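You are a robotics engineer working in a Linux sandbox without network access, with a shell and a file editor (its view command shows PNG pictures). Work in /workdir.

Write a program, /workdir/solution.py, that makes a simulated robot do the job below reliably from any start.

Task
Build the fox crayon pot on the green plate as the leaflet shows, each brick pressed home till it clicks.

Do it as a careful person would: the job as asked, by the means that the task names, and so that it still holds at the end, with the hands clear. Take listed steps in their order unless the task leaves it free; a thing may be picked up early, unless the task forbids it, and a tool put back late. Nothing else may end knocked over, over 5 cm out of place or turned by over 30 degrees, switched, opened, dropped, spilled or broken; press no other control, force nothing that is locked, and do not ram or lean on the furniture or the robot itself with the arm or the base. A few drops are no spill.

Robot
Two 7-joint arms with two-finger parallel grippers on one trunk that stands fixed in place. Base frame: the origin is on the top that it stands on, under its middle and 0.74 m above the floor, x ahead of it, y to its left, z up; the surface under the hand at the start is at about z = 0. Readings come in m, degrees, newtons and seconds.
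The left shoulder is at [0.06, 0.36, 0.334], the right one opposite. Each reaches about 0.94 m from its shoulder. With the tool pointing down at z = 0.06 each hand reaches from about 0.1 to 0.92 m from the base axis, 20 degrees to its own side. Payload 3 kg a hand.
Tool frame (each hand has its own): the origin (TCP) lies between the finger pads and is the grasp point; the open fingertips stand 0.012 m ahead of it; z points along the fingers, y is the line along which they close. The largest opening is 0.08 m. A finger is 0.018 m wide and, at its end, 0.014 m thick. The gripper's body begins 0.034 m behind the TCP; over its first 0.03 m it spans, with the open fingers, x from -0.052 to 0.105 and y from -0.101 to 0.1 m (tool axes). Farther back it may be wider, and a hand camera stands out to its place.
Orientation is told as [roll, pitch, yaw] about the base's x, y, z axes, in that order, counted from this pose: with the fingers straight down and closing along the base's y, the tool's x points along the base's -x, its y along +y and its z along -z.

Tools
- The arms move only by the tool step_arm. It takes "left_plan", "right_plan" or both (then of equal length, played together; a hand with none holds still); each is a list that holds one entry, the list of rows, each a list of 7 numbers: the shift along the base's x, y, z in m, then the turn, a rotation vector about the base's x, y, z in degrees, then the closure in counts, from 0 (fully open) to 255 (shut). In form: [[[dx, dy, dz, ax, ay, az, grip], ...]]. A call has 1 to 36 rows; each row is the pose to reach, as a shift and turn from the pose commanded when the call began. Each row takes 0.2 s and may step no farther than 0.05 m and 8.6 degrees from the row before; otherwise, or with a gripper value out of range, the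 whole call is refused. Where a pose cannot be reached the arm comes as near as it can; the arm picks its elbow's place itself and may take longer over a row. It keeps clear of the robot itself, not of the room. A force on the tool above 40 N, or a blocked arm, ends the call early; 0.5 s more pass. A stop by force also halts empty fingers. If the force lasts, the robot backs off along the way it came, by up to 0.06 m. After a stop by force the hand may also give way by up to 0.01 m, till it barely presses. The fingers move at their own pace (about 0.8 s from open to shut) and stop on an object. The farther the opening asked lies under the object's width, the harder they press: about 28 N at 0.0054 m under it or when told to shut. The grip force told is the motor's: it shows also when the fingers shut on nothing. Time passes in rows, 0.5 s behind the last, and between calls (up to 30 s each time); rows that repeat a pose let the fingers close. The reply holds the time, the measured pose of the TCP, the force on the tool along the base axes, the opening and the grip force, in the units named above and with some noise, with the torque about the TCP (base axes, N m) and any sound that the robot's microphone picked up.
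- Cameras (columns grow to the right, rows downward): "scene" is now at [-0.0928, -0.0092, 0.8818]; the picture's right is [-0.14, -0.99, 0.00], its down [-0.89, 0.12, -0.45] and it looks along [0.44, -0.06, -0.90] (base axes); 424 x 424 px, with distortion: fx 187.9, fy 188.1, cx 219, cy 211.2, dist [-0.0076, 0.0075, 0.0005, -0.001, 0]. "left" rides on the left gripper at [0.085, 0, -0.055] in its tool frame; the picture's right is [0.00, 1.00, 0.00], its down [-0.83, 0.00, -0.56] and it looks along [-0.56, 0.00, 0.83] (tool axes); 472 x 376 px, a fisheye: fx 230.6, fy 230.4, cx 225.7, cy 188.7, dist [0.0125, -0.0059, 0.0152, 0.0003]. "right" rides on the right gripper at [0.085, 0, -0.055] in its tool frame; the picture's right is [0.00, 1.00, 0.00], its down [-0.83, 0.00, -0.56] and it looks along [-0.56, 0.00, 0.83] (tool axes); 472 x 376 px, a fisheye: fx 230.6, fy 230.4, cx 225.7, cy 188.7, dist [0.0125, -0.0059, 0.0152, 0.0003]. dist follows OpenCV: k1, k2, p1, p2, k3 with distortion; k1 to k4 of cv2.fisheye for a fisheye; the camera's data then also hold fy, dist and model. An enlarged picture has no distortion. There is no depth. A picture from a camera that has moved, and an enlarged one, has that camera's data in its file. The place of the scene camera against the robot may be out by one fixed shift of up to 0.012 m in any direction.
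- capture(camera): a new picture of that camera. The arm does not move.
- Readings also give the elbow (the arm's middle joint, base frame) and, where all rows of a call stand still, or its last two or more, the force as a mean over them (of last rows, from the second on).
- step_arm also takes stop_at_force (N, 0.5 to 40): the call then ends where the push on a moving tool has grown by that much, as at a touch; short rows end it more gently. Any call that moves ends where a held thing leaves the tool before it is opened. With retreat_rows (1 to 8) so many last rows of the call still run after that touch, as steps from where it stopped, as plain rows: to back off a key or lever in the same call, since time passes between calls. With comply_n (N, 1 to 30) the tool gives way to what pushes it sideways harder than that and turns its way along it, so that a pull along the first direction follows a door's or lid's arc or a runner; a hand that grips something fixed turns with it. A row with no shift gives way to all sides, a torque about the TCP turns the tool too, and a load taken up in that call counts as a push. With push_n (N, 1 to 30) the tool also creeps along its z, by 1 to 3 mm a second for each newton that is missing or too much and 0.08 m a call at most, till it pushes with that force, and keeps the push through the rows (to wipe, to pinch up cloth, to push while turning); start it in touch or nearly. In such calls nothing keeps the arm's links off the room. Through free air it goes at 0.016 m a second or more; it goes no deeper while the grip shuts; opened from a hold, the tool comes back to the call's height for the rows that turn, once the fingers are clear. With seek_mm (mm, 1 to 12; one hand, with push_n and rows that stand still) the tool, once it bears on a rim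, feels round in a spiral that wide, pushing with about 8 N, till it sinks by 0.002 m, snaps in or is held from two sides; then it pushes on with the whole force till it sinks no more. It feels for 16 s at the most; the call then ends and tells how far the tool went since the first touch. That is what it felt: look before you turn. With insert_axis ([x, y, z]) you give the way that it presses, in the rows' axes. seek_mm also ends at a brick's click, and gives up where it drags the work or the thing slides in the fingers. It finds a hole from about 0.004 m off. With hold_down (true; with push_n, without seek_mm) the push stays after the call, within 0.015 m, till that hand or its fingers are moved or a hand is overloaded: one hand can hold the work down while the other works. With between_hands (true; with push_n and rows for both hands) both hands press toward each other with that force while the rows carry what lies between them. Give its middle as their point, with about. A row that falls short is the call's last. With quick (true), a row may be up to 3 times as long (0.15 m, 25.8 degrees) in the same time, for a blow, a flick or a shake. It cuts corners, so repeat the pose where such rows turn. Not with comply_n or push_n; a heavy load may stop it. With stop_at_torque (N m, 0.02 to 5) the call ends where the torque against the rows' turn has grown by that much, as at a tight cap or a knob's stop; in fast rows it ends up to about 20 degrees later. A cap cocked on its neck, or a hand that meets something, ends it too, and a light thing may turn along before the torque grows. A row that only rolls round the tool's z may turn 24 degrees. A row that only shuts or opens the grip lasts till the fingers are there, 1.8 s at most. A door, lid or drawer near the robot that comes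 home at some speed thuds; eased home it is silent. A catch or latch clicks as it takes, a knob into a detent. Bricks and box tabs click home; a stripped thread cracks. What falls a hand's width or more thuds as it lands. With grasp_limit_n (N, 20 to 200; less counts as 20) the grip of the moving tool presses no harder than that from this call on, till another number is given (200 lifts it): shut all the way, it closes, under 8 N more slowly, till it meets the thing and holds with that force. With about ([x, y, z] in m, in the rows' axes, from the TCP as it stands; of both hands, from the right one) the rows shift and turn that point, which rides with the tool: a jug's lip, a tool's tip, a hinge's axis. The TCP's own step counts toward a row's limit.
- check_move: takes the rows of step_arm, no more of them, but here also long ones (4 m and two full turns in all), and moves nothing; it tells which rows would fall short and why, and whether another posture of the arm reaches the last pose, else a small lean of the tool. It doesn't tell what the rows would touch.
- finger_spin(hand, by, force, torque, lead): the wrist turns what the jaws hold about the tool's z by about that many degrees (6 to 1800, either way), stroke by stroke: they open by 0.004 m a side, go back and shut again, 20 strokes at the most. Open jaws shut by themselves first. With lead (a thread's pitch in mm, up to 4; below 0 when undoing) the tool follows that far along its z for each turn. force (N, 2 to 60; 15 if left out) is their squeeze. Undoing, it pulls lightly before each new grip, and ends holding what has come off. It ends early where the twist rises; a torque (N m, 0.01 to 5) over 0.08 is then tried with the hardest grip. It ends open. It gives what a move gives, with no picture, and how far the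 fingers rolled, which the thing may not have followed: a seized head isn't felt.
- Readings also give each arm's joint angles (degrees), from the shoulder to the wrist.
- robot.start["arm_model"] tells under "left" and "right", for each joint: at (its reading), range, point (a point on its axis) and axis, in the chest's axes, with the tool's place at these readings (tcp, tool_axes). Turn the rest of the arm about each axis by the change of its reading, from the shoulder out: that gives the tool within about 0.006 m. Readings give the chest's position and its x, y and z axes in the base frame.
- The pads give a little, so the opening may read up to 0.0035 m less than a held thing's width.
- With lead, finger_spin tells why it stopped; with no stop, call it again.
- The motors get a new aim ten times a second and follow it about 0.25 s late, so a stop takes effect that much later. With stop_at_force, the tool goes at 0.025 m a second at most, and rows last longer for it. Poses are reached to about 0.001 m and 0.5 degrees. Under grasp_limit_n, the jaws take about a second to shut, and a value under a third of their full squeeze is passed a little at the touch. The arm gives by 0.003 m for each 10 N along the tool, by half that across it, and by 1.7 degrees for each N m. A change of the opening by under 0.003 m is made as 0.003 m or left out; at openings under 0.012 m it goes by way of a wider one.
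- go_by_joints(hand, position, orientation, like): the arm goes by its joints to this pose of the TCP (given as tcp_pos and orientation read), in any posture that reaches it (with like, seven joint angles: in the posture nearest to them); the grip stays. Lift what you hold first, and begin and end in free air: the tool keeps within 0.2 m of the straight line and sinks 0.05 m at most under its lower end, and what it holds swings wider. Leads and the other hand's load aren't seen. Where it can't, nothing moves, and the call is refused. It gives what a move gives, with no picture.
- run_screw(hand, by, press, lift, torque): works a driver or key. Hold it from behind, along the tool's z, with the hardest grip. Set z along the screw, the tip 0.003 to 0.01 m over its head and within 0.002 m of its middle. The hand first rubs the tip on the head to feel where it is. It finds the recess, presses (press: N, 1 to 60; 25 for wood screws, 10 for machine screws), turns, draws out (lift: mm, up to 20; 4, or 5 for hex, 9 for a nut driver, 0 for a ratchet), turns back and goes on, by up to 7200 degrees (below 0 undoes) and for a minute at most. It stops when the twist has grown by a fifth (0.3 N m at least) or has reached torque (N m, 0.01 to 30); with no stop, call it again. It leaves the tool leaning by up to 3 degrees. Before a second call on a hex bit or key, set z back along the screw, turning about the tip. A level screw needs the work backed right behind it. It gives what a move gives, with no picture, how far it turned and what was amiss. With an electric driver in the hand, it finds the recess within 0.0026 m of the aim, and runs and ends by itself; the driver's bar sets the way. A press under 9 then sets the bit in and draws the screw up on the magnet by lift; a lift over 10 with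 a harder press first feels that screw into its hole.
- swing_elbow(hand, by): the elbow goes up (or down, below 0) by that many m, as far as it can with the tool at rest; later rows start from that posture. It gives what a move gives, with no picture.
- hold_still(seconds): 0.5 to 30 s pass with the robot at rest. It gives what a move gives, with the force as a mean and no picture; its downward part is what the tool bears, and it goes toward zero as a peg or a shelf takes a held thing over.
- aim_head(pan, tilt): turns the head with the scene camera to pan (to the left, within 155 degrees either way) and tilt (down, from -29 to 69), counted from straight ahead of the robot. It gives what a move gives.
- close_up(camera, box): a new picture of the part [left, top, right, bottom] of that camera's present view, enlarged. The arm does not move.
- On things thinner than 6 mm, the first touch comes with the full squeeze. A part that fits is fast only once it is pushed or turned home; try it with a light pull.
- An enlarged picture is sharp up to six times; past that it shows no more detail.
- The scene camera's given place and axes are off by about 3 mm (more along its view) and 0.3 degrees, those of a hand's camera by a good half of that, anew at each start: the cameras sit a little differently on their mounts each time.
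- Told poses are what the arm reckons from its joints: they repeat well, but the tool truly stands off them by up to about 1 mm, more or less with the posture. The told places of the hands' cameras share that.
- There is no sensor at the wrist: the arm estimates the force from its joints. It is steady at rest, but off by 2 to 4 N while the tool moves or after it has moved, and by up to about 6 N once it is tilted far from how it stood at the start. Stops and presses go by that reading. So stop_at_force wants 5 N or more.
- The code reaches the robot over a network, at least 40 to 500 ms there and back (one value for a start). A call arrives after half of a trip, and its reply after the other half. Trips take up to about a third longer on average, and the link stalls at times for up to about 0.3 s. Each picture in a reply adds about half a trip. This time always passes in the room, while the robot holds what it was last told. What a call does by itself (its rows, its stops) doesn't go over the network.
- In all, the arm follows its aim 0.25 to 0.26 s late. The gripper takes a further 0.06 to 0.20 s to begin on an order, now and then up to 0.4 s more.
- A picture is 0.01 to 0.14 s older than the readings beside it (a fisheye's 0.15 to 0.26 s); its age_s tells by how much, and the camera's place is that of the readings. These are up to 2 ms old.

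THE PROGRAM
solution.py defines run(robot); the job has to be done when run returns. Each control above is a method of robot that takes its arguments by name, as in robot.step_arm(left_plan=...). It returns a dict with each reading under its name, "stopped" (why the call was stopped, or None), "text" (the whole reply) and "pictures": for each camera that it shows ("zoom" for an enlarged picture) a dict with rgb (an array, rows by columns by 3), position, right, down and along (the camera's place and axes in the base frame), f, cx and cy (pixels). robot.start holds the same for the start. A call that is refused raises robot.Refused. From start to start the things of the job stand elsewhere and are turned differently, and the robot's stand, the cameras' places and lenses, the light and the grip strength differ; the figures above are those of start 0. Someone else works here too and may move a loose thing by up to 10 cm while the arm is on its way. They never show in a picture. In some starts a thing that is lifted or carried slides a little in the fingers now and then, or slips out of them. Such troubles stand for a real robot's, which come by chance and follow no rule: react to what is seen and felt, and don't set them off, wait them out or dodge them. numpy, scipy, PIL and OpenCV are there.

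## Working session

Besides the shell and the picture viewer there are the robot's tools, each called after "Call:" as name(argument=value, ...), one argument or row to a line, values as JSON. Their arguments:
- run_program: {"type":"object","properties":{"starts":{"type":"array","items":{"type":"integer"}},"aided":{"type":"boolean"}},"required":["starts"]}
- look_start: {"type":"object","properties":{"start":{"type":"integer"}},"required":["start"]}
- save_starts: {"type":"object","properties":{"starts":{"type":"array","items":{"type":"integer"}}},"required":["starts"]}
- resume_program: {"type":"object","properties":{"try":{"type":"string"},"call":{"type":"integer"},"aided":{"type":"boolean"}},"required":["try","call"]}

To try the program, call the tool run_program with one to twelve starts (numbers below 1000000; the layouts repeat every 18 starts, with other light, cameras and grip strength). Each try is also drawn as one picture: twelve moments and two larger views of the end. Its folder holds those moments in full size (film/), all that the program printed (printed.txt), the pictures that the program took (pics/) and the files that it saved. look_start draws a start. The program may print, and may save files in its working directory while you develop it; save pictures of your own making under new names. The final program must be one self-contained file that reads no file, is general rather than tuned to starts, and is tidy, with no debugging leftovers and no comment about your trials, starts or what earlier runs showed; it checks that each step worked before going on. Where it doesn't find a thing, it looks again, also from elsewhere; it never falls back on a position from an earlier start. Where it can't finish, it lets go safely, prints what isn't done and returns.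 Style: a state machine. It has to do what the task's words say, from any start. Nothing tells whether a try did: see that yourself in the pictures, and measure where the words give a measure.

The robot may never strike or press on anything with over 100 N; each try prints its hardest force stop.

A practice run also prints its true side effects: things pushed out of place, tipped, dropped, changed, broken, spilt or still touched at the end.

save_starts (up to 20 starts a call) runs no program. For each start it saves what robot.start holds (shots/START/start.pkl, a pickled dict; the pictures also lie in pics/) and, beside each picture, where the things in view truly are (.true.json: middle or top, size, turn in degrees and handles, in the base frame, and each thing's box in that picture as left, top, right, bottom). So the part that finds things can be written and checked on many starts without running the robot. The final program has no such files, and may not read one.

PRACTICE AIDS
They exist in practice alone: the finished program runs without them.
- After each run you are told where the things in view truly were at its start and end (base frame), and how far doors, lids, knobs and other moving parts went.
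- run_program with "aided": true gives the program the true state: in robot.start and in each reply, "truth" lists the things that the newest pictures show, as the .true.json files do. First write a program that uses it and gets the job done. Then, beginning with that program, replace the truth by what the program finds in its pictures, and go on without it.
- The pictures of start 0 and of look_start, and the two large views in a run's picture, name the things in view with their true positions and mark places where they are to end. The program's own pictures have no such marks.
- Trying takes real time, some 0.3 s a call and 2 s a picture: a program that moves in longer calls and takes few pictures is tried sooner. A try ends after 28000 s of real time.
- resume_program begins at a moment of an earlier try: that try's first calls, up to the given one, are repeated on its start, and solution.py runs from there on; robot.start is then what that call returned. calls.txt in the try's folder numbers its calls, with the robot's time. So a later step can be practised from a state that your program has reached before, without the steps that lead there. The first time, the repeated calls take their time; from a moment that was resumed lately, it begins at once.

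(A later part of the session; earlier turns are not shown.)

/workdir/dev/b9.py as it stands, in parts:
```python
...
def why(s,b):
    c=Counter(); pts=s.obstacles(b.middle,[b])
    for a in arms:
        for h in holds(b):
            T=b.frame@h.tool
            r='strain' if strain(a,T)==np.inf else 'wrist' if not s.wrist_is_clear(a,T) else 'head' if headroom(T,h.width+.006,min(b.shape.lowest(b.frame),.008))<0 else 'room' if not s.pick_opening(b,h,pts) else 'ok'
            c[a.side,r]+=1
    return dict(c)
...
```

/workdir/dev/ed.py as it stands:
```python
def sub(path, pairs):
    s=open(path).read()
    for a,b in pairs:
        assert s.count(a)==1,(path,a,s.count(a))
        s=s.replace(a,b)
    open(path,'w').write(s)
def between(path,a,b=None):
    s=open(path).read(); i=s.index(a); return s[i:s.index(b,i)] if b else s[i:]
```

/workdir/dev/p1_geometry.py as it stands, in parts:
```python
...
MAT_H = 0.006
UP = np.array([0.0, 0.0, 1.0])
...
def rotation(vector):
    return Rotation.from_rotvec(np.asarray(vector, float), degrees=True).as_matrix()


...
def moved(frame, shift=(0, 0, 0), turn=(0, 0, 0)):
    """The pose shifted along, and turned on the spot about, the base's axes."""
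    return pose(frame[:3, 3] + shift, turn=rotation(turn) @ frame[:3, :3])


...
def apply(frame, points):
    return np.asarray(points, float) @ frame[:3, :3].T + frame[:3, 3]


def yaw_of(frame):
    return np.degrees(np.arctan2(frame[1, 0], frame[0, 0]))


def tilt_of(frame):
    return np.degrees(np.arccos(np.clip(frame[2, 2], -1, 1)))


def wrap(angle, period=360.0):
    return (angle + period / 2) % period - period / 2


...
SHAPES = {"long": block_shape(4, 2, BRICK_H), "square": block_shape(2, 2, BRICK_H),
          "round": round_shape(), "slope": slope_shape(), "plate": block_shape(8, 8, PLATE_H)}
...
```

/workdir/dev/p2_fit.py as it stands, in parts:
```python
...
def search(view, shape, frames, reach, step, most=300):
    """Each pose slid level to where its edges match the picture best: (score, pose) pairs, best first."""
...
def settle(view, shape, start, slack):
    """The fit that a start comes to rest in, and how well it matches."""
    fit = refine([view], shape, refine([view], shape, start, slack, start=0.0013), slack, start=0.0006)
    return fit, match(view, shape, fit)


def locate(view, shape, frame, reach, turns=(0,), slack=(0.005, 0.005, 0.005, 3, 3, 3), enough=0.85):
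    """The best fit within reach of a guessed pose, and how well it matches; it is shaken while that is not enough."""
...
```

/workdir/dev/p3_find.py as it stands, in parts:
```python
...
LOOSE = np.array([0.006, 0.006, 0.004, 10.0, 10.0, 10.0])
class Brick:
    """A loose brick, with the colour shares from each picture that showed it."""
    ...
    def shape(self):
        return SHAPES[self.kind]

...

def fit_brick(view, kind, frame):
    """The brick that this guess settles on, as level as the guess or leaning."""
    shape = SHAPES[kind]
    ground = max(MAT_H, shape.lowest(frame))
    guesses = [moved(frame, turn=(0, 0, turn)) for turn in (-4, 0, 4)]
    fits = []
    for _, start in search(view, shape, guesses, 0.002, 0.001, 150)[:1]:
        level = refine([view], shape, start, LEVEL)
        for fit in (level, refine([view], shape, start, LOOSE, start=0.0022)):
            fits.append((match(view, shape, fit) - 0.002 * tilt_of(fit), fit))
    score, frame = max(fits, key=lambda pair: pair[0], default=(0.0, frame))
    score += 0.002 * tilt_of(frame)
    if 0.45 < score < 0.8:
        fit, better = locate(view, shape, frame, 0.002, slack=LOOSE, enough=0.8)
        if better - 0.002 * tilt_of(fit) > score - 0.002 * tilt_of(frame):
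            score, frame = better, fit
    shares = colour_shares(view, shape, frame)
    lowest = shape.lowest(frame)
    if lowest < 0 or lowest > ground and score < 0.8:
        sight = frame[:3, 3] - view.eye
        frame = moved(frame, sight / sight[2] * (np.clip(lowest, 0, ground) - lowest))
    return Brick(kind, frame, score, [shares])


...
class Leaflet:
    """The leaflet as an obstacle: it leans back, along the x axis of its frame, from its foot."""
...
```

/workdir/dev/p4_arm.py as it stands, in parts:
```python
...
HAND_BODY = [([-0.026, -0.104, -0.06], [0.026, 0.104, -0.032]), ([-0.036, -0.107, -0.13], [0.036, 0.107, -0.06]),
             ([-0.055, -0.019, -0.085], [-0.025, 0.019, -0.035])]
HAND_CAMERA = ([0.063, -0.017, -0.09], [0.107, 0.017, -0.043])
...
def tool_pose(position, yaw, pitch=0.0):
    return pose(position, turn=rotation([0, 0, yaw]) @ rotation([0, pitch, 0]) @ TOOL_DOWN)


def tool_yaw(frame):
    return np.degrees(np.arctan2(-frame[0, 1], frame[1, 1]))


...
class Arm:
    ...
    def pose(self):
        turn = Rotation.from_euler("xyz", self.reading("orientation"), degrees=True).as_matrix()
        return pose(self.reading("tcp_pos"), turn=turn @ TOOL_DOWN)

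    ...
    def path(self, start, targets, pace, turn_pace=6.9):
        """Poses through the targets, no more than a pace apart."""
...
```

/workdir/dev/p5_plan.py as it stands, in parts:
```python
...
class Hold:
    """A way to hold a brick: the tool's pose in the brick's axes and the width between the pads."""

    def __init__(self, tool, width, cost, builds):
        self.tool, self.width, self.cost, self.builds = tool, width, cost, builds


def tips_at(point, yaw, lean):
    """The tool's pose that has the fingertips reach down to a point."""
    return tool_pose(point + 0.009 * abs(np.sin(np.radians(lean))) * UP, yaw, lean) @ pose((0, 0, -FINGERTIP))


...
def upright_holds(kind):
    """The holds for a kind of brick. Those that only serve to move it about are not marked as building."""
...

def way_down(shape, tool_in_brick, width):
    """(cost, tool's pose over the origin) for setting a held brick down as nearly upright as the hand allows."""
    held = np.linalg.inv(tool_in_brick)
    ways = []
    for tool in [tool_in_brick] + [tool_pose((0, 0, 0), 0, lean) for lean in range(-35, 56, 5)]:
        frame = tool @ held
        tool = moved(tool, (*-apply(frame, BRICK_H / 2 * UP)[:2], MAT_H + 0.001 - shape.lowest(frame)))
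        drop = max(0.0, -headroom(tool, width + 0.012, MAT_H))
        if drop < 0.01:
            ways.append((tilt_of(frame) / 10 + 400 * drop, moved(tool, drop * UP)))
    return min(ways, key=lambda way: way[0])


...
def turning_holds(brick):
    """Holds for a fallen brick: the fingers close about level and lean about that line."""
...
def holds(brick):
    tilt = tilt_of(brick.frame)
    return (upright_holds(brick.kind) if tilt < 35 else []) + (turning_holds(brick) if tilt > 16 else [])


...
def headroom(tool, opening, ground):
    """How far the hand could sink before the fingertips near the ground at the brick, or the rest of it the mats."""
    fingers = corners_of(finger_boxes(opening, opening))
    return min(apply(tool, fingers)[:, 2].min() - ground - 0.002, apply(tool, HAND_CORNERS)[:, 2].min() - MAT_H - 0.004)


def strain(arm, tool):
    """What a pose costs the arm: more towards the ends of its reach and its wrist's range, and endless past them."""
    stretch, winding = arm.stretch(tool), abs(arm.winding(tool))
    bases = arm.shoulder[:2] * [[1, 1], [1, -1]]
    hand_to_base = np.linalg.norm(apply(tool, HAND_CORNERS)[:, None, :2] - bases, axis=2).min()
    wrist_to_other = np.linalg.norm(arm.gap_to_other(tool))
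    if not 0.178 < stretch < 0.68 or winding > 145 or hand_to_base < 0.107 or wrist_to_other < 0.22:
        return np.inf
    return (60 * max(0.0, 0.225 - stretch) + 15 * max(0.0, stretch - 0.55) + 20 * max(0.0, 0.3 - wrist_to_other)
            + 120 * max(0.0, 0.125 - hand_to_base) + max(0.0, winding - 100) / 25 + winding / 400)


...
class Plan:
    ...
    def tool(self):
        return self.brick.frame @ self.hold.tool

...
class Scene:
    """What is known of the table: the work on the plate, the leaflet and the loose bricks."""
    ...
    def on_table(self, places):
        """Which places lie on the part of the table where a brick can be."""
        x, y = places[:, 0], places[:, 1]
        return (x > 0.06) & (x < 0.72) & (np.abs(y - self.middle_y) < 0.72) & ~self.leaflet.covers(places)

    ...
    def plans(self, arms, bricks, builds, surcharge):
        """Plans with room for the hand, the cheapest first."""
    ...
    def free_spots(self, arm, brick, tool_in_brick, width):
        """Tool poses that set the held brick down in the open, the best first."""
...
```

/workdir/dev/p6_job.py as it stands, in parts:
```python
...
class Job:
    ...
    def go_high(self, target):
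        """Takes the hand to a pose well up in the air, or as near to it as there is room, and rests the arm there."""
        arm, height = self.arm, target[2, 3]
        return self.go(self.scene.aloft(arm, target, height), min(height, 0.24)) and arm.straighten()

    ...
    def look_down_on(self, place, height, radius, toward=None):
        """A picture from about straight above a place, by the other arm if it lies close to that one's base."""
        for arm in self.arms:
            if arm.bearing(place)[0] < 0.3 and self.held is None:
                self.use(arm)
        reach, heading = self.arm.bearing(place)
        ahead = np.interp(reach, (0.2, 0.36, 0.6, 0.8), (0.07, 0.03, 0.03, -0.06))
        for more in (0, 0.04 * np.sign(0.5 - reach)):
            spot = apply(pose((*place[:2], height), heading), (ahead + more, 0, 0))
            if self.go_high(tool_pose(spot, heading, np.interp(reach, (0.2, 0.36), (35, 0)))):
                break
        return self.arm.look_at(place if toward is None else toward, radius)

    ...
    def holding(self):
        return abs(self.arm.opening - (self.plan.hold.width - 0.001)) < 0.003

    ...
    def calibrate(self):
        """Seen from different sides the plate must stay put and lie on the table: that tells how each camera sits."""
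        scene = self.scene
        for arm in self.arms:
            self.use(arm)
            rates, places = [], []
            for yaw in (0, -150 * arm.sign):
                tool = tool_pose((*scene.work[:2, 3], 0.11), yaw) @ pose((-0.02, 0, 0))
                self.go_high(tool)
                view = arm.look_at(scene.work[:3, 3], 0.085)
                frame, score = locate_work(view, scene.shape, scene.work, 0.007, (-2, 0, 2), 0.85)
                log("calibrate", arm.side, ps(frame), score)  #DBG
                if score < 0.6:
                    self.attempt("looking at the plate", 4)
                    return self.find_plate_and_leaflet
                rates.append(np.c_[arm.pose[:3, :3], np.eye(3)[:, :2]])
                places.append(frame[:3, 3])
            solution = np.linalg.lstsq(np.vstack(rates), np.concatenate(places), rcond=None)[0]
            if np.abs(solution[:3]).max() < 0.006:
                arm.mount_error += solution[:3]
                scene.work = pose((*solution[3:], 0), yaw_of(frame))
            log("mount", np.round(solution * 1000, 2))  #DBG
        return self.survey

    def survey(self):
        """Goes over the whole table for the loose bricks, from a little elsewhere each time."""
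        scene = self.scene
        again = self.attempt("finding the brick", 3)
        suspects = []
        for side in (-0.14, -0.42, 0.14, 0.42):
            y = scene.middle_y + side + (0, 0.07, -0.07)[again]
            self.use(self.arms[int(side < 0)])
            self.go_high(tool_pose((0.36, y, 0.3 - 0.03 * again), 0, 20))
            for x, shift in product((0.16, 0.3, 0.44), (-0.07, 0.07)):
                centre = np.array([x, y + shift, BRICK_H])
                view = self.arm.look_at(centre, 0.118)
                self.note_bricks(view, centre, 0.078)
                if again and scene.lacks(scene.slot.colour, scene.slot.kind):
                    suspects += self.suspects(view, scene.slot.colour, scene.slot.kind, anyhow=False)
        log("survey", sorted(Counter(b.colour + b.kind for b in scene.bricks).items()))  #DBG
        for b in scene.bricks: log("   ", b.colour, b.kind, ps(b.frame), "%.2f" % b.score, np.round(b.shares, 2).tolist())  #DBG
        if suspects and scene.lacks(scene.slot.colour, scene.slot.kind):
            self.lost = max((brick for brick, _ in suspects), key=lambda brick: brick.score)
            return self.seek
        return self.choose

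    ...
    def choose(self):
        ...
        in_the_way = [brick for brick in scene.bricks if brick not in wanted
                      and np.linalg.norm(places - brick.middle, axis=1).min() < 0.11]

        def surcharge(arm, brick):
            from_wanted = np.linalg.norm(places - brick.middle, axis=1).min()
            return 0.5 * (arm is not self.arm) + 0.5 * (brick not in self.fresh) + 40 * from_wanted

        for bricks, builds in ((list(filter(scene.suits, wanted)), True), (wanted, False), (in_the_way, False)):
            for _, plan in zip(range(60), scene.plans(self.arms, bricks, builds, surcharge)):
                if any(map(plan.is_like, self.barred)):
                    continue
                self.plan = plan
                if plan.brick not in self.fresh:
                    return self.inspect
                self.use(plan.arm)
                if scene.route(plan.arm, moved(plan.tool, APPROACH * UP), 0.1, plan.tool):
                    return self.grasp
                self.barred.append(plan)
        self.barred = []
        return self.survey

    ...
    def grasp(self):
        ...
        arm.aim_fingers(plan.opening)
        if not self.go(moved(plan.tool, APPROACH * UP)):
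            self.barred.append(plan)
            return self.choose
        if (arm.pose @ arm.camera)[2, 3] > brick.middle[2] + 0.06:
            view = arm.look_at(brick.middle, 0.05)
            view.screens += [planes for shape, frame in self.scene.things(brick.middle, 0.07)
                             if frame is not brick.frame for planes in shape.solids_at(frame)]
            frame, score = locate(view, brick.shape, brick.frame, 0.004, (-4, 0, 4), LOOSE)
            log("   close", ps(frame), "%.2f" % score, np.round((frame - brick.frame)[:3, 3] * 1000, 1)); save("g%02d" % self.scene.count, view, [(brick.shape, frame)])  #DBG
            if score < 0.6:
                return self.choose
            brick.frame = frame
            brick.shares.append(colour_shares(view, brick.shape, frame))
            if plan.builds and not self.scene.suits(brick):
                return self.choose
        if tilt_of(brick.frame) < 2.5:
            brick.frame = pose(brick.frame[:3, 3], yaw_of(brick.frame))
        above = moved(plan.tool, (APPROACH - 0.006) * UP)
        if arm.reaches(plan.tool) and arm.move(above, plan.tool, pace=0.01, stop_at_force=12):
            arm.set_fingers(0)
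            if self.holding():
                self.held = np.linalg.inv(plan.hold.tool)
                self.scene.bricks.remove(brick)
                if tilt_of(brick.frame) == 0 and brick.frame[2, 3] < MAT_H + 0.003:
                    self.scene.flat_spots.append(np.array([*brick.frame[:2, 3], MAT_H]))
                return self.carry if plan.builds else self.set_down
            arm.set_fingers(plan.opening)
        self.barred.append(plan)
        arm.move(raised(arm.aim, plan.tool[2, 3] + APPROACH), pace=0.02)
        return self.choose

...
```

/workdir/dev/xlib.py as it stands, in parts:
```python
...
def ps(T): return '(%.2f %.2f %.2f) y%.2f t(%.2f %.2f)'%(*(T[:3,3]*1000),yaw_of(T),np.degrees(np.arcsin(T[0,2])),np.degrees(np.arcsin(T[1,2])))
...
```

```bash
cd /workdir/dev; python3 - <<'E'
from ed import *
sub('p4_arm.py',[('''             ([-0.055, -0.019, -0.085], [-0.025, 0.019, -0.035])]''',
'''             ([-0.045, -0.019, -0.085], [-0.025, 0.019, -0.036]), ([-0.055, -0.019, -0.085], [-0.025, 0.019, -0.046])]''')])
sub('p3_find.py',[('''def fit_brick(view, kind, frame):''','''def locate_loose(view, shape, frame, reach, turns=(0,)):
    """Locates a loose brick. If it matches poorly it may lean any way, as on the edge of a mat."""
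    best = locate(view, shape, frame, reach, turns, LOOSE, enough=0.8)
    if best[1] < 0.8 and tilt_of(frame) < 25:
        crown = pose(shape.studs.mean(0))
        level = pose((frame @ crown)[:3, 3], yaw_of(frame))
        leans = [rotation(heading * UP) @ (lean, 0, 0) for lean in (8, 15) for heading in range(0, 360, 45)]
        starts = [moved(level, turn=lean) @ np.linalg.inv(crown) for lean in leans]
        fits = [settle(view, shape, start, LOOSE) for _, start in search(view, shape, starts, 1.7 * reach, 0.001)[:4]]
        best = max([best] + fits, key=lambda pair: pair[1] - 0.002 * tilt_of(pair[0]))
    return best


def fit_brick(view, kind, frame):'''),
('''locate(view, shape, frame, 0.002, slack=LOOSE, enough=0.8)''','''locate_loose(view, shape, frame, 0.002)''')])
sub('p5_plan.py',[('''    """A way to hold a brick: the tool's pose in the brick's axes and the width between the pads."""

    def __init__(self, tool, width, cost, builds):
        self.tool, self.width, self.cost, self.builds = tool, width, cost, builds
''','''    """A way to hold a brick: the tool's pose in the brick's axes, and the width between the pads (less some play)."""

    def __init__(self, tool, width, cost, builds, play=0.0):
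        self.tool, self.width, self.cost, self.builds, self.play = tool, width, cost, builds, play
'''),
('''def way_down(shape''','''@cache
def askew_holds(kind):
    """Last resorts for a brick at the foot of an arm, where the hand must lean far and cannot choose its heading."""
    x, y = SHAPES[kind].half
    found = []
    for yaw, lean in product(range(0, 360, 15), (43, 55)):
        skew = 0.0 if kind == "round" else np.radians(abs(wrap(yaw, 90 if kind == "square" else 180)))
        if skew < np.radians(20 if kind == "slope" else 50):
            width = 2 * min(y * np.cos(skew) + x * np.sin(skew), y / np.cos(skew) + 0.009 * np.tan(skew))
            spot = (SHAPES[kind].studs.mean(0) - 0.006 * UP)
            found.append(Hold(tips_at(spot, yaw, lean), width, 12 + 4 * skew, False, play=width - 2 * y))
    return found


def way_down(shape'''),
('''    return (upright_holds(brick.kind) if tilt < 35 else []) + (turning_holds(brick) if tilt > 16 else [])''',
'''    upright = upright_holds(brick.kind) + askew_holds(brick.kind) if tilt < 35 else []
    return upright + (turning_holds(brick) if tilt > 16 else [])'''),
('''.min() - MAT_H - 0.004)''','''.min() - MAT_H - 0.002)'''),
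('''hand_to_base < 0.107''','''hand_to_base < 0.095'''),
('''            + 120 * max(0.0, 0.125 - hand_to_base) + max''','''            + 120 * max(0.0, 0.125 - hand_to_base) + 4 * (hand_to_base < 0.107)
            + max'''),
('''(x > 0.06)''','''(x > 0.02)''')])
sub('p5_plan.py',[("spot = (SHAPES[kind].studs.mean(0) - 0.006 * UP)","spot = SHAPES[kind].studs.mean(0) - 0.006 * UP")])
sub('p6_job.py',[('''        """A picture from about straight above a place, by the other arm if it lies close to that one's base."""''',
'''        """A picture from about straight above a place; one close to an arm's base is taken by that arm."""'''),
('''        for more in (0, 0.04 * np.sign(0.5 - reach)):
            spot = apply(pose((*place[:2], height), heading), (ahead + more, 0, 0))
            if self.go_high(tool_pose(spot, heading, np.interp(reach, (0.2, 0.36), (35, 0)))):
                break
''','''        lean = np.interp(reach, (0.2, 0.36), (35, 0))
        for yaw, ahead, lean in ((heading, ahead, lean), (heading, ahead + 0.04 * np.sign(0.5 - reach), lean),
                                 (0, 0.12, 35)):
            if self.go_high(tool_pose(apply(pose((*place[:2], height), yaw), (ahead, 0, 0)), yaw, lean)):
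                break
'''),
('''        return abs(self.arm.opening - (self.plan.hold.width - 0.001)) < 0.003''',
'''        return -0.004 - self.plan.hold.play < self.arm.opening - self.plan.hold.width < 0.002'''),
('''        for side in (-0.14, -0.42, 0.14, 0.42):
''','''        for side, (lean, rows) in product((-0.14, -0.42, 0.14, 0.42), ((35, [0.08]), (20, [0.2, 0.33, 0.46]))):
'''),
('''0.3 - 0.03 * again), 0, 20))
            for x, shift in product((0.16, 0.3, 0.44), (-0.07, 0.07)):''','''0.3 - 0.03 * again), 0, lean))
            for x, shift in product(rows, (-0.07, 0.07)):'''),
('''            for _, plan in zip(range(60), scene.plans(self.arms, bricks, builds, surcharge)):
                if any(map(plan.is_like, self.barred)):
                    continue
                self.plan = plan
''','''            plans = scene.plans(self.arms, bricks, builds, surcharge)
            for plan in islice((plan for plan in plans if not any(map(plan.is_like, self.barred))), 50):
                self.plan = plan
'''),
('''            frame, score = locate(view, brick.shape, brick.frame, 0.004, (-4, 0, 4), LOOSE)''','''            frame, score = locate_loose(view, brick.shape, brick.frame, 0.004, (-4, 0, 4))'''),
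('''            if score < 0.6:
                return self.choose
            brick.frame = frame''','''            if score < 0.6:
                self.barred.append(plan)
                return self.choose
            brick.frame = frame'''),
('''brick.frame[2, 3] < MAT_H + 0.003:''','''brick.frame[2, 3] < MAT_H + 0.003 and brick.frame[0, 3] > 0.15:'''),
])
E
./mk.sh; python3 - <<'E'
import sys; sys.argv=['x']
sys.path.insert(0,'/workdir/dev')
from b9 import *
s=Scene(); s.work=pose((0.354,-0.029,0),-102); s.middle_y=-0.029; s.leaflet=Leaflet(pose((0.47,0.023,0),1),0.234); s.count=2
w=Brick('square',pose((0.089,-0.246,0),37),0.9,[np.eye(5)[4]]); bl=Brick('round',pose((0.06,-0.165,0),10),0.9,[np.eye(5)[1]])
for bricks in ([w,bl],[w]):
    s.bricks=bricks; print(why(s,w))
    for p in islice(s.plans(arms,[w],False,lambda *a:0),8): print(p.arm.side,round(tool_yaw(p.tool)),round(np.degrees(np.arccos(-p.tool[2,2]))),p.hold.width,p.opening,strain(p.arm,p.tool))
print([ps(M,T) for T in islice(s.free_spots(p.arm,w,p.hold.tool,p.hold.width),3)])
E
```

```text
2089 ../solution.py
{('left', 'strain'): 269, ('left', 'head'): 2, ('left', 'wrist'): 1, ('right', 'strain'): 268, ('right', 'room'): 3, ('right', 'ok'): 1}
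right 82 55 0.044830569927227115 0.060830569927227116 7.014897885664588
{('left', 'strain'): 269, ('left', 'head'): 2, ('left', 'wrist'): 1, ('right', 'strain'): 268, ('right', 'ok'): 4}
right 52 55 0.03764134038275984 0.05364134038275984 7.614751411360695
right 67 55 0.0433030052999667 0.0593030052999667 7.138275958612394
right 97 55 0.0433030052999667 0.0593030052999667 7.451471714267277
right 82 55 0.044830569927227115 0.060830569927227116 7.014897885664588
['(183.76 -60.92 34.46) yaw -112.48 tilt(-17.95 -43.37)', '(176.24 -60.92 34.46) yaw -67.48 tilt(17.98 -43.35)', '(189.08 -66.24 34.46) yaw -157.48 tilt(-43.35 -17.98)']
```

Call:
run_program(
  starts=[10],
)

```text
start 10: the program ran to its end; ended at 1149 s after 759 calls; force stops 1, the hardest at 40 N; side effects: none; picture: runs/037_start10/film.png
truly, at the start (base frame, m): green base plate middle [0.354, -0.029, 0.005], turned -12.0 degrees; white two-by-four brick middle [0.417, -0.172, 0.018], turned 8.0 degrees; white two-by-two brick middle [0.406, -0.228, 0.018], turned -128.0 degrees; white two-by-two brick middle [0.089, -0.246, 0.012], turned 127.0 degrees; orange two-by-two brick middle [0.344, -0.286, 0.018], turned 105.0 degrees; orange two-by-four brick middle [0.273, -0.184, 0.018], turned -160.0 degrees; orange two-by-four brick middle [0.362, 0.129, 0.018], turned -19.0 degrees; orange two-by-four brick middle [0.261, -0.415, 0.018], turned -101.0 degrees; orange two-by-four brick middle [0.178, 0.198, 0.018], turned 46.0 degrees; orange two-by-four brick middle [0.414, 0.228, 0.018], turned 53.0 degrees; orange two-by-four brick middle [0.267, -0.308, 0.018], turned -90.0 degrees; black round brick middle [0.254, 0.187, 0.018], turned 4.0 degrees; orange two-by-two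 brick middle [0.268, 0.251, 0.018], turned -91.0 degrees; orange two-by-four brick middle [0.294, 0.323, 0.018], turned -84.0 degrees; orange two-by-four brick middle [0.33, 0.202, 0.018], turned 93.0 degrees; orange two-by-two brick middle [0.196, -0.33, 0.018], turned -116.0 degrees
truly, at the end (base frame, m): green base plate middle [0.365, -0.026, 0.005], turned -12.0 degrees; white two-by-four brick middle [0.333, -0.02, 0.018], turned 168.0 degrees; white two-by-two brick middle [0.356, 0.008, 0.018], turned -102.0 degrees; white two-by-two brick middle [0.342, -0.054, 0.018], turned 168.0 degrees; orange two-by-two brick middle [0.387, 0.002, 0.018], turned -102.0 degrees; orange two-by-four brick middle [0.358, -0.058, 0.037], turned -12.0 degrees; orange two-by-four brick middle [0.415, -0.021, 0.057], turned -102.0 degrees; orange two-by-four brick middle [0.408, -0.052, 0.037], turned -102.0 degrees; orange two-by-four brick middle [0.389, -0.064, 0.057], turned -12.0 degrees; orange two-by-four brick middle [0.415, -0.021, 0.018], turned 78.0 degrees; orange two-by-four brick middle [0.403, -0.002, 0.037], turned -12.0 degrees; black round brick middle [0.318, -0.016, 0.037], turned 78.0 degrees; orange two-by-two brick middle [0.387, 0.001, 0.057], turned -102.0 degrees; orange two-by-four brick middle [0.352, -0.007, 0.037], turned -102.0 degrees; orange two-by-four brick middle [0.389, -0.064, 0.018], turned 168.0 degrees; orange two-by-two brick middle [0.349, -0.023, 0.057], turned -102.0 degrees
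The fox crayon pot is built.
```

```bash
cd /workdir/runs; cat ../dev/an.sh; sed -n '/^survey/,/^> choose/p' 037_start10/log.txt | head -24 | cut -c1-120; awk '/DONE step 3: white square brick at studs \(2, 3\)/{p=1} p{print} /DONE step 3: white square brick at studs \(6, 3\)/{exit}' 037_start10/log.txt | grep -v gains | cut -c1-250; grep -c "   check" 037_start10/log.txt; grep "MOVES\|DONE" 037_start10/log.txt | cut -c1-150
```

```text
#!/bin/bash
# an.sh run... : anomalies only
for r in "$@"; do echo "== $r"; grep -nE 'elbow|stopped|LOST|UNSEEN|SILENT|BACK OFF|thud|pop|check |^survey|^inspect \[\]|MOVES|find_work|miss [0-9]{2}|miss [5-9]' $r/log.txt | sed -E 's/  +/ /g; s/\(the readings.*//; s/ hand would fall short//; s/the force on the tool/force/' | cut -c1-${W:-170} | head -${N:-40}; done
survey [('blackround', 1), ('blueround', 2), ('brownslope', 2), ('orangelong', 8), ('orangesquare', 3), ('whitelong', 1)
    orange long (272.51 -185.60 5.82) y20.32 t(-0.79 0.82) 0.91 [[1.0, 0.0, 0.0, 0.06, 0.0], [1.0, 0.0, 0.0, 0.04, 0.0]]
    orange long (415.44 228.70 4.74) y53.02 t(-1.10 0.24) 0.89 [[0.93, 0.0, 0.0, 0.11, 0.0]]
    white long (416.36 -173.10 6.07) y7.62 t(-0.23 0.29) 0.89 [[0.0, 0.0, 0.0, 0.0, 1.0], [0.0, 0.0, 0.0, 0.0, 1.0]]
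    orange long (294.14 321.88 2.46) y95.56 t(-1.75 3.21) 0.88 [[0.99, 0.0, 0.0, 0.04, 0.0]]
    orange long (177.94 199.81 5.50) y45.43 t(0.25 -0.55) 0.87 [[0.93, 0.0, 0.01, 0.1, 0.0]]
    orange long (330.99 203.59 5.53) y92.36 t(-1.94 -0.40) 0.87 [[0.94, 0.0, 0.0, 0.08, 0.0]]
    orange long (362.53 129.63 4.36) y-19.77 t(-0.66 0.11) 0.84 [[0.99, 0.0, 0.0, 0.02, 0.0]]
    orange long (258.58 -414.59 3.95) y78.53 t(2.80 -1.90) 0.83 [[1.0, 0.0, 0.0, 0.03, 0.0], [1.0, 0.0, 0.0, 0.02, 0.0]]
    orange long (265.31 -308.58 6.15) y90.29 t(1.19 0.08) 0.82 [[0.84, 0.0, 0.0, 0.1, 0.01], [0.82, 0.0, 0.0, 0.1, 0.01]
    white square (405.44 -229.24 6.47) y52.36 t(-0.33 0.69) 0.89 [[0.0, 0.0, 0.0, 0.0, 1.0], [0.0, 0.0, 0.0, 0.0, 1.0]]
    orange square (266.88 251.49 3.54) y88.41 t(0.30 0.16) 0.88 [[0.85, 0.0, 0.0, 0.17, 0.0], [0.85, 0.0, 0.0, 0.15, 0.0
    orange square (344.00 -288.35 3.35) y15.31 t(-0.35 0.11) 0.87 [[0.89, 0.0, 0.0, 0.11, 0.0]]
    white round (415.72 -325.55 3.55) y57.70 t(-0.83 -0.55) 0.87 [[0.0, 0.0, 0.0, 0.0, 1.0]]
    orange square (194.22 -329.95 4.98) y63.88 t(-0.12 -0.96) 0.80 [[0.71, 0.0, 0.01, 0.18, 0.01]]
    white square (87.45 -247.95 0.45) y37.59 t(1.24 0.59) 0.79 [[0.0, 0.0, 0.02, 0.0, 0.68]]
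    blue round (191.28 352.82 0.86) y40.76 t(-0.35 -0.36) 0.77 [[0.0, 1.0, 0.03, 0.0, 0.0]]
    brown slope (403.54 366.94 3.00) y-46.87 t(0.51 -0.00) 0.80 [[0.0, 0.0, 0.93, 0.84, 0.0], [0.0, 0.0, 0.95, 0.84, 0.0
    brown slope (216.54 293.21 1.66) y-100.51 t(-0.23 -0.53) 0.80 [[0.0, 0.0, 0.26, 0.82, 0.01]]
    blue round (78.85 -168.17 0.20) y72.48 t(0.71 0.11) 0.75 [[0.0, 0.91, 0.27, 0.0, 0.0], [0.0, 0.91, 0.29, 0.0, 0.0]]
    black round (253.93 187.92 6.06) y-86.06 t(1.07 0.87) 0.68 [[0.0, 0.0, 0.62, 0.0, 0.03], [0.0, 0.0, 0.67, 0.0, 0.02]
> choose 160s
survey [('blueround', 2), ('brownslope', 2), ('orangelong', 1), ('orangesquare', 2), ('whiteround', 1)]
    orange long (405.72 148.40 3.98) y-17.79 t(-0.38 -0.19) 0.89 [[0.93, 0.0, 0.0, 0.08, 0.0], [0.93, 0.0, 0.0, 0.07, 0.
DONE step 3: white square brick at studs (2, 3) clicked 197.9
> choose 252s
> inspect 252s
   joints right [54.2, -10.5, 31.1, 156.3, 5.1, 67.8, -4.8] -> [81.6, -9.0, 2.8, 156.3, 0.4, 67.6, -0.6] 1.6s
inspect [('blue', 'round', '(80.66 -166.84 0.36) y72.27 t(-1.28 -0.29)', np.float64(0.83))]
> choose 258s
   check right (77.83 -162.45 23.21) y-63.34 t(12.34 -21.78) 4 right hand would fall short: row 2, 3 (row 2: joint 4 at its end (1 is at the shoulder); short by 0.009 m and 0.0 degrees; another posture of the arm reaches the last pose)
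   check right (77.83 -162.45 23.21) y-63.34 t(12.34 -21.78) 9 right hand would fall short: row 7, 8 (row 7: joint 4 at its end (1 is at the shoulder); short by 0.009 m and 0.0 degrees; another posture of the arm reaches the last pose)
> grasp 260s
grasp right MOVES blue round hold (9.57 0.00 22.88) y0.00 t(25.00 0.00) w 31.7 open 47.7 stretch 0.225 wind -56
   close (79.80 -166.21 -0.67) y72.30 t(0.13 0.40) 0.88 [-0.9  0.6 -1. ]
> set_down 266s
set_down (160.00 -50.00 7.00) y72.10 t(-0.00 -0.00)
> choose 275s
> inspect 275s
inspect [('white', 'square', '(89.08 -246.40 1.91) y37.87 t(-0.26 1.52)', np.float64(0.82))]
> choose 279s
   check right (96.71 -239.63 29.23) y-144.11 t(-40.09 -31.20) 3 right hand would fall short: row 1, 2, 3 (row 1: the arm would meet the robot's body; short by 0.004 m and 2.0 degrees; no clear posture reaches the last pose from here; it does with th
   check right (96.71 -239.63 29.23) y-144.11 t(-40.09 -31.20) 6 right hand would fall short: row 4, 5, 6 (row 4: the arm would meet the robot's body; short by 0.006 m and 1.0 degrees; no clear posture reaches the last pose from here; it does with th
   check right (82.92 -237.91 29.12) y-51.03 t(30.37 -41.42) 4 right hand would fall short: row 2, 3, 4 (row 2: the arm would meet the robot's body; short by 0.022 m and 16.0 degrees; no clear posture reaches the last pose from here)
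   check right (82.92 -237.91 29.12) y-51.03 t(30.37 -41.42) 8 right hand would fall short: row 6, 7, 8 (row 6: the arm would meet the robot's body; short by 0.021 m and 10.0 degrees; no clear posture reaches the last pose from here)
> grasp 281s
grasp right MOVES white square hold (9.49 2.54 27.46) y15.00 t(52.30 12.24) w 37.6 open 53.6 stretch 0.272 wind -66
   close (89.21 -245.68 0.69) y37.71 t(-0.33 0.46) 0.94 [ 0.1  0.7 -1.2]
> set_down 288s
set_down (200.00 10.00 7.00) y54.26 t(-0.00 0.00)
       239.9 right [0.2038, 0.0195, 0.0428] miss 0.0 F [1.8, -1.4, 1.0] w 0.031  stopped in row 4 (right hand): the force on the tool changed by as much as was asked; the commanded pose now lies on the row's line, as far along as t 
> choose 298s
> inspect 298s
   joints right [93.1, -2.7, -24.2, 151.2, -1.8, 31.3, 1.3] -> [78.7, -2.5, -9.7, 151.2, -0.5, 31.3, 0.3] 1.7s
inspect [('white', 'square', '(198.78 9.54 0.58) y70.95 t(-0.51 -0.40)', np.float64(0.82))]
> choose 304s
> grasp 305s
grasp right builds white square hold (0.00 0.00 20.20) y0.00 t(0.00 0.00) w 31.7 open 47.7 stretch 0.323 wind -43
   close (198.36 9.90 0.31) y70.99 t(-0.12 -0.33) 0.91 [-0.4  0.4 -0.3]
> carry 311s
   measure 0.87 0.81 rel (-1.08 0.37 35.71) y-0.22 t(0.25 0.07) held (0.59 0.42 -20.26) y0.22 t(0.29 0.02) work (353.97 -28.12 0.15) y-101.56 t(0.04 -0.08)
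> enter 315s
   measure 0.86 0.77 rel (-1.62 0.06 7.98) y0.09 t(0.29 0.19) held (0.44 0.39 -20.14) y0.07 t(0.43 0.17) work (354.02 -28.22 0.35) y-102.02 t(0.03 0.04)
       264.8 right [0.332, -0.0563, 0.0297] miss 2.4 F [-1.9, 0.9, 9.0] w 0.031   
   measure 0.84 0.79 rel (0.26 0.12 2.81) y0.07 t(-0.72 -0.33) held (0.49 0.28 -20.12) y-0.02 t(-0.01 0.08) work (354.15 -27.83 0.38) y-102.09 t(0.00 0.01)
> press 324s
       267.8 right [0.3321, -0.0554, 0.0267] miss 2.0 F [1.3, 3.1, 5.1] w 0.031 click  
> verify 331s
   measure 0.86 0.83 rel (0.33 0.02 -0.08) y0.04 t(-0.40 0.07) held (0.87 0.95 -47.80) y-0.01 t(-0.22 0.19) work (353.78 -26.73 0.50) y-102.04 t(-0.02 -0.01)
DONE step 3: white square brick at studs (6, 3) clicked 271.4
8
DONE step 2: white long brick at studs (4, 2) clicked 160.0
DONE step 3: white square brick at studs (2, 3) clicked 197.9
grasp right MOVES blue round hold (9.57 0.00 22.88) y0.00 t(25.00 0.00) w 31.7 open 47.7 stretch 0.225 wind -56
grasp right MOVES white square hold (9.49 2.54 27.46) y15.00 t(52.30 12.24) w 37.6 open 53.6 stretch 0.272 wind -66
DONE step 3: white square brick at studs (6, 3) clicked 271.4
DONE step 4: orange square brick at studs (2, 5) clicked 307.2
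DONE step 4: orange long brick at studs (6, 6) clicked 351.8
DONE step 4: orange long brick at studs (3, 7) clicked 399.7
DONE step 5: orange long brick at studs (6, 4) clicked 439.6
DONE step 5: orange long brick at studs (3, 3) clicked 481.5
DONE step 6: orange long brick at studs (2, 6) clicked 539.8
DONE step 6: orange long brick at studs (5, 7) clicked 596.2
DONE step 7: black round brick at studs (4, 1) clicked 636.7
DONE step 8: orange long brick at studs (6, 6) clicked 684.9
DONE step 8: orange long brick at studs (3, 7) clicked 775.1
DONE step 8: orange square brick at studs (2, 5) clicked 809.8
grasp right MOVES orange square hold (15.18 0.00 23.11) y0.00 t(43.00 0.00) w 31.7 open 47.7 stretch 0.226 wind 2
DONE step 9: orange square brick at studs (4, 3) clicked 870.9
DONE step 10: blue round brick at studs (2, 3) clicked 910.4
grasp right MOVES blue round hold (3.59 -3.59 22.88) y135.00 t(17.39 -17.39) w 31.7 open 40.7 stretch 0.663 wind 52
DONE step 10: blue round brick at studs (6, 3) clicked 994.8
DONE step 11: brown slope brick at studs (2, 3) clicked 1044.0
grasp left MOVES brown slope hold (0.00 8.18 17.41) y90.00 t(0.00 43.00) w 31.7 open 47.7 stretch 0.281 wind 57
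DONE step 11: brown slope brick at studs (6, 3) clicked 1098.7
DONE step 12: white round brick at studs (4, 7) clicked 1138.8
```

```bash
cd /workdir/runs; awk '/DONE step 8: orange long brick at studs \(6, 6\)/{p=1} p{print} /^survey/{if(p)exit}' 037_start10/log.txt | grep -v gains | cut -c1-250; ls 037_start10 | grep -A12 m11 | tail -22
```

```text
DONE step 8: orange long brick at studs (6, 6) clicked 684.9
> choose 848s
> survey 848s
   joints right [-23.8, -15.7, 45.8, 133.7, 21.2, 92.4, 11.8] -> [29.4, -11.1, -4.5, 134.5, 13.1, 88.9, 21.2] 2.4s
   joints right [12.9, -18.1, -23.5, 139.6, -11.4, 92.1, -4.3] -> [-17.6, -16.7, 5.3, 139.9, -5.7, 90.9, -11.4] 1.8s
   joints right [-17.2, -27.5, 3.4, 148.7, -3.6, 78.2, -13.0] -> [-31.5, -33.6, 0.7, 140.9, 0.4, 72.8, -30.9] 1.4s
   joints left [-5.5, -8.2, 35.5, 129.7, 20.2, 89.0, 22.2] -> [41.2, -6.8, -10.2, 130.1, 16.4, 87.4, 26.1] 2.2s
   joints left [24.6, -20.4, -27.3, 140.9, -8.2, 92.7, 3.9] -> [-5.1, -18.1, 0.7, 141.0, -2.2, 91.8, -3.9] 1.7s
survey [('blueround', 2), ('brownslope', 2), ('orangelong', 1), ('orangesquare', 2), ('whiteround', 1)]
080_m11.jpg
081_m11.jpg
082_m11.jpg
083_m11.jpg
084_i12.jpg
085_g12.jpg
086_m12.jpg
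087_m12.jpg
088_m12.jpg
089_m12.jpg
090_i13.jpg
091_g13.jpg
092_m13.jpg
093_m13.jpg
094_m13.jpg
095_m13.jpg
```

```bash
cd /workdir/runs; grep -n "^inspect\|^> seek\|^grasp\|FOUND\|close" 037_start10/log.txt | cut -c1-200 | sed -n 14,48p
```

```text
131:grasp right builds white square hold (0.00 0.00 20.20) y0.00 t(0.00 0.00) w 31.7 open 47.7 stretch 0.323 wind -43
132:   close (198.36 9.90 0.31) y70.99 t(-0.12 -0.33) 0.91 [-0.4  0.4 -0.3]
151:inspect [('orange', 'square', '(343.71 -286.10 4.91) y15.12 t(-1.71 -0.61)', np.float64(0.91))]
154:grasp right builds orange square hold (0.00 0.00 20.20) y0.00 t(0.00 0.00) w 31.7 open 47.7 stretch 0.224 wind -44
155:   close (344.12 -285.64 5.73) y14.99 t(-0.40 0.08) 0.94 [0.4 0.5 0.8]
173:inspect [('orange', 'long', '(361.49 128.34 5.49) y-19.35 t(-0.29 0.14)', np.float64(0.87))]
176:grasp right builds orange long hold (0.00 0.00 20.20) y180.00 t(0.00 0.00) w 31.7 open 47.7 stretch 0.496 wind 57
177:   close (369.21 131.25 8.20) y-19.23 t(3.04 -15.36) 0.14 [7.7 2.9 2.7]
180:inspect [('orange', 'long', '(330.22 202.07 4.56) y92.67 t(-1.81 0.13)', np.float64(0.81))]
183:grasp right builds orange long hold (0.00 0.00 20.20) y0.00 t(0.00 0.00) w 31.7 open 47.7 stretch 0.543 wind -17
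184:   close (328.97 202.31 5.67) y92.88 t(0.20 -0.23) 0.91 [-1.3  0.2  1.1]
204:inspect [('orange', 'long', '(414.05 228.05 4.95) y53.26 t(0.01 -0.14)', np.float64(0.86))]
207:grasp left builds orange long hold (-16.11 0.00 22.12) y180.00 t(-15.00 0.00) w 31.7 open 43.7 stretch 0.298 wind -59
208:   close (413.68 227.82 6.15) y53.18 t(-0.25 0.60) 0.94 [-0.4 -0.2  1.2]
234:inspect [('orange', 'long', '(272.73 -184.72 5.88) y20.34 t(-0.70 1.10)', np.float64(0.91))]
237:grasp right builds orange long hold (0.00 0.00 20.20) y0.00 t(0.00 0.00) w 31.7 open 47.7 stretch 0.214 wind -64
238:   close (272.39 -183.27 6.07) y20.26 t(-0.14 0.03) 0.93 [-0.3  1.5  0.2]
258:inspect [('orange', 'long', '(294.18 322.96 6.52) y95.43 t(-0.89 0.21)', np.float64(0.91))]
261:grasp left builds orange long hold (-3.11 0.00 22.12) y180.00 t(-15.00 0.00) w 31.7 open 47.7 stretch 0.192 wind -30
262:   close (293.66 323.03 5.98) y95.41 t(-0.17 0.37) 0.96 [-0.5  0.1 -0.5]
282:inspect [('orange', 'long', '(266.34 -308.64 6.34) y90.04 t(0.34 0.76)', np.float64(0.85))]
288:grasp left builds orange long hold (16.11 -0.00 22.12) y180.00 t(15.00 -0.00) w 31.7 open 47.7 stretch 0.561 wind 27
289:   close (266.32 -308.76 6.21) y89.71 t(-0.31 0.35) 0.92 [-0.  -0.1 -0.1]
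314:inspect [('orange', 'long', '(259.99 -414.95 5.66) y78.67 t(0.99 -0.85)', np.float64(0.84))]
318:grasp left builds orange long hold (16.11 -0.00 22.12) y180.00 t(15.00 -0.00) w 31.7 open 47.7 stretch 0.668 wind 19
319:   close (260.62 -415.56 6.05) y78.43 t(-0.18 0.25) 0.90 [ 0.6 -0.6  0.4]
344:inspect [('black', 'round', '(254.20 187.01 4.78) y4.03 t(-1.00 -0.39)', np.float64(0.82))]
348:grasp right builds black round hold (0.00 0.00 20.20) y90.00 t(0.00 0.00) w 31.7 open 47.7 stretch 0.500 wind -21
349:   close (253.49 187.38 5.30) y4.04 t(-0.46 -0.13) 0.84 [-0.7  0.4  0.5]
369:inspect [('orange', 'long', '(177.82 198.09 6.07) y45.47 t(0.24 -0.11)', np.float64(0.88))]
373:grasp right builds orange long hold (-0.00 -3.11 22.12) y90.00 t(-0.00 -15.00) w 63.7 open 79.7 stretch 0.469 wind 13
374:   close (176.84 197.68 6.07) y45.47 t(0.13 -0.39) 0.90 [-1.  -0.4  0. ]
409:inspect [('orange', 'long', '(405.11 148.02 5.08) y-17.75 t(-0.61 -0.19)', np.float64(0.88))]
412:grasp left builds orange long hold (0.00 0.00 20.20) y0.00 t(0.00 0.00) w 31.7 open 47.7 stretch 0.332 wind 59
413:   close (405.02 147.54 5.97) y-17.71 t(-0.41 0.09) 0.94 [-0.1 -0.5  0.9]
```

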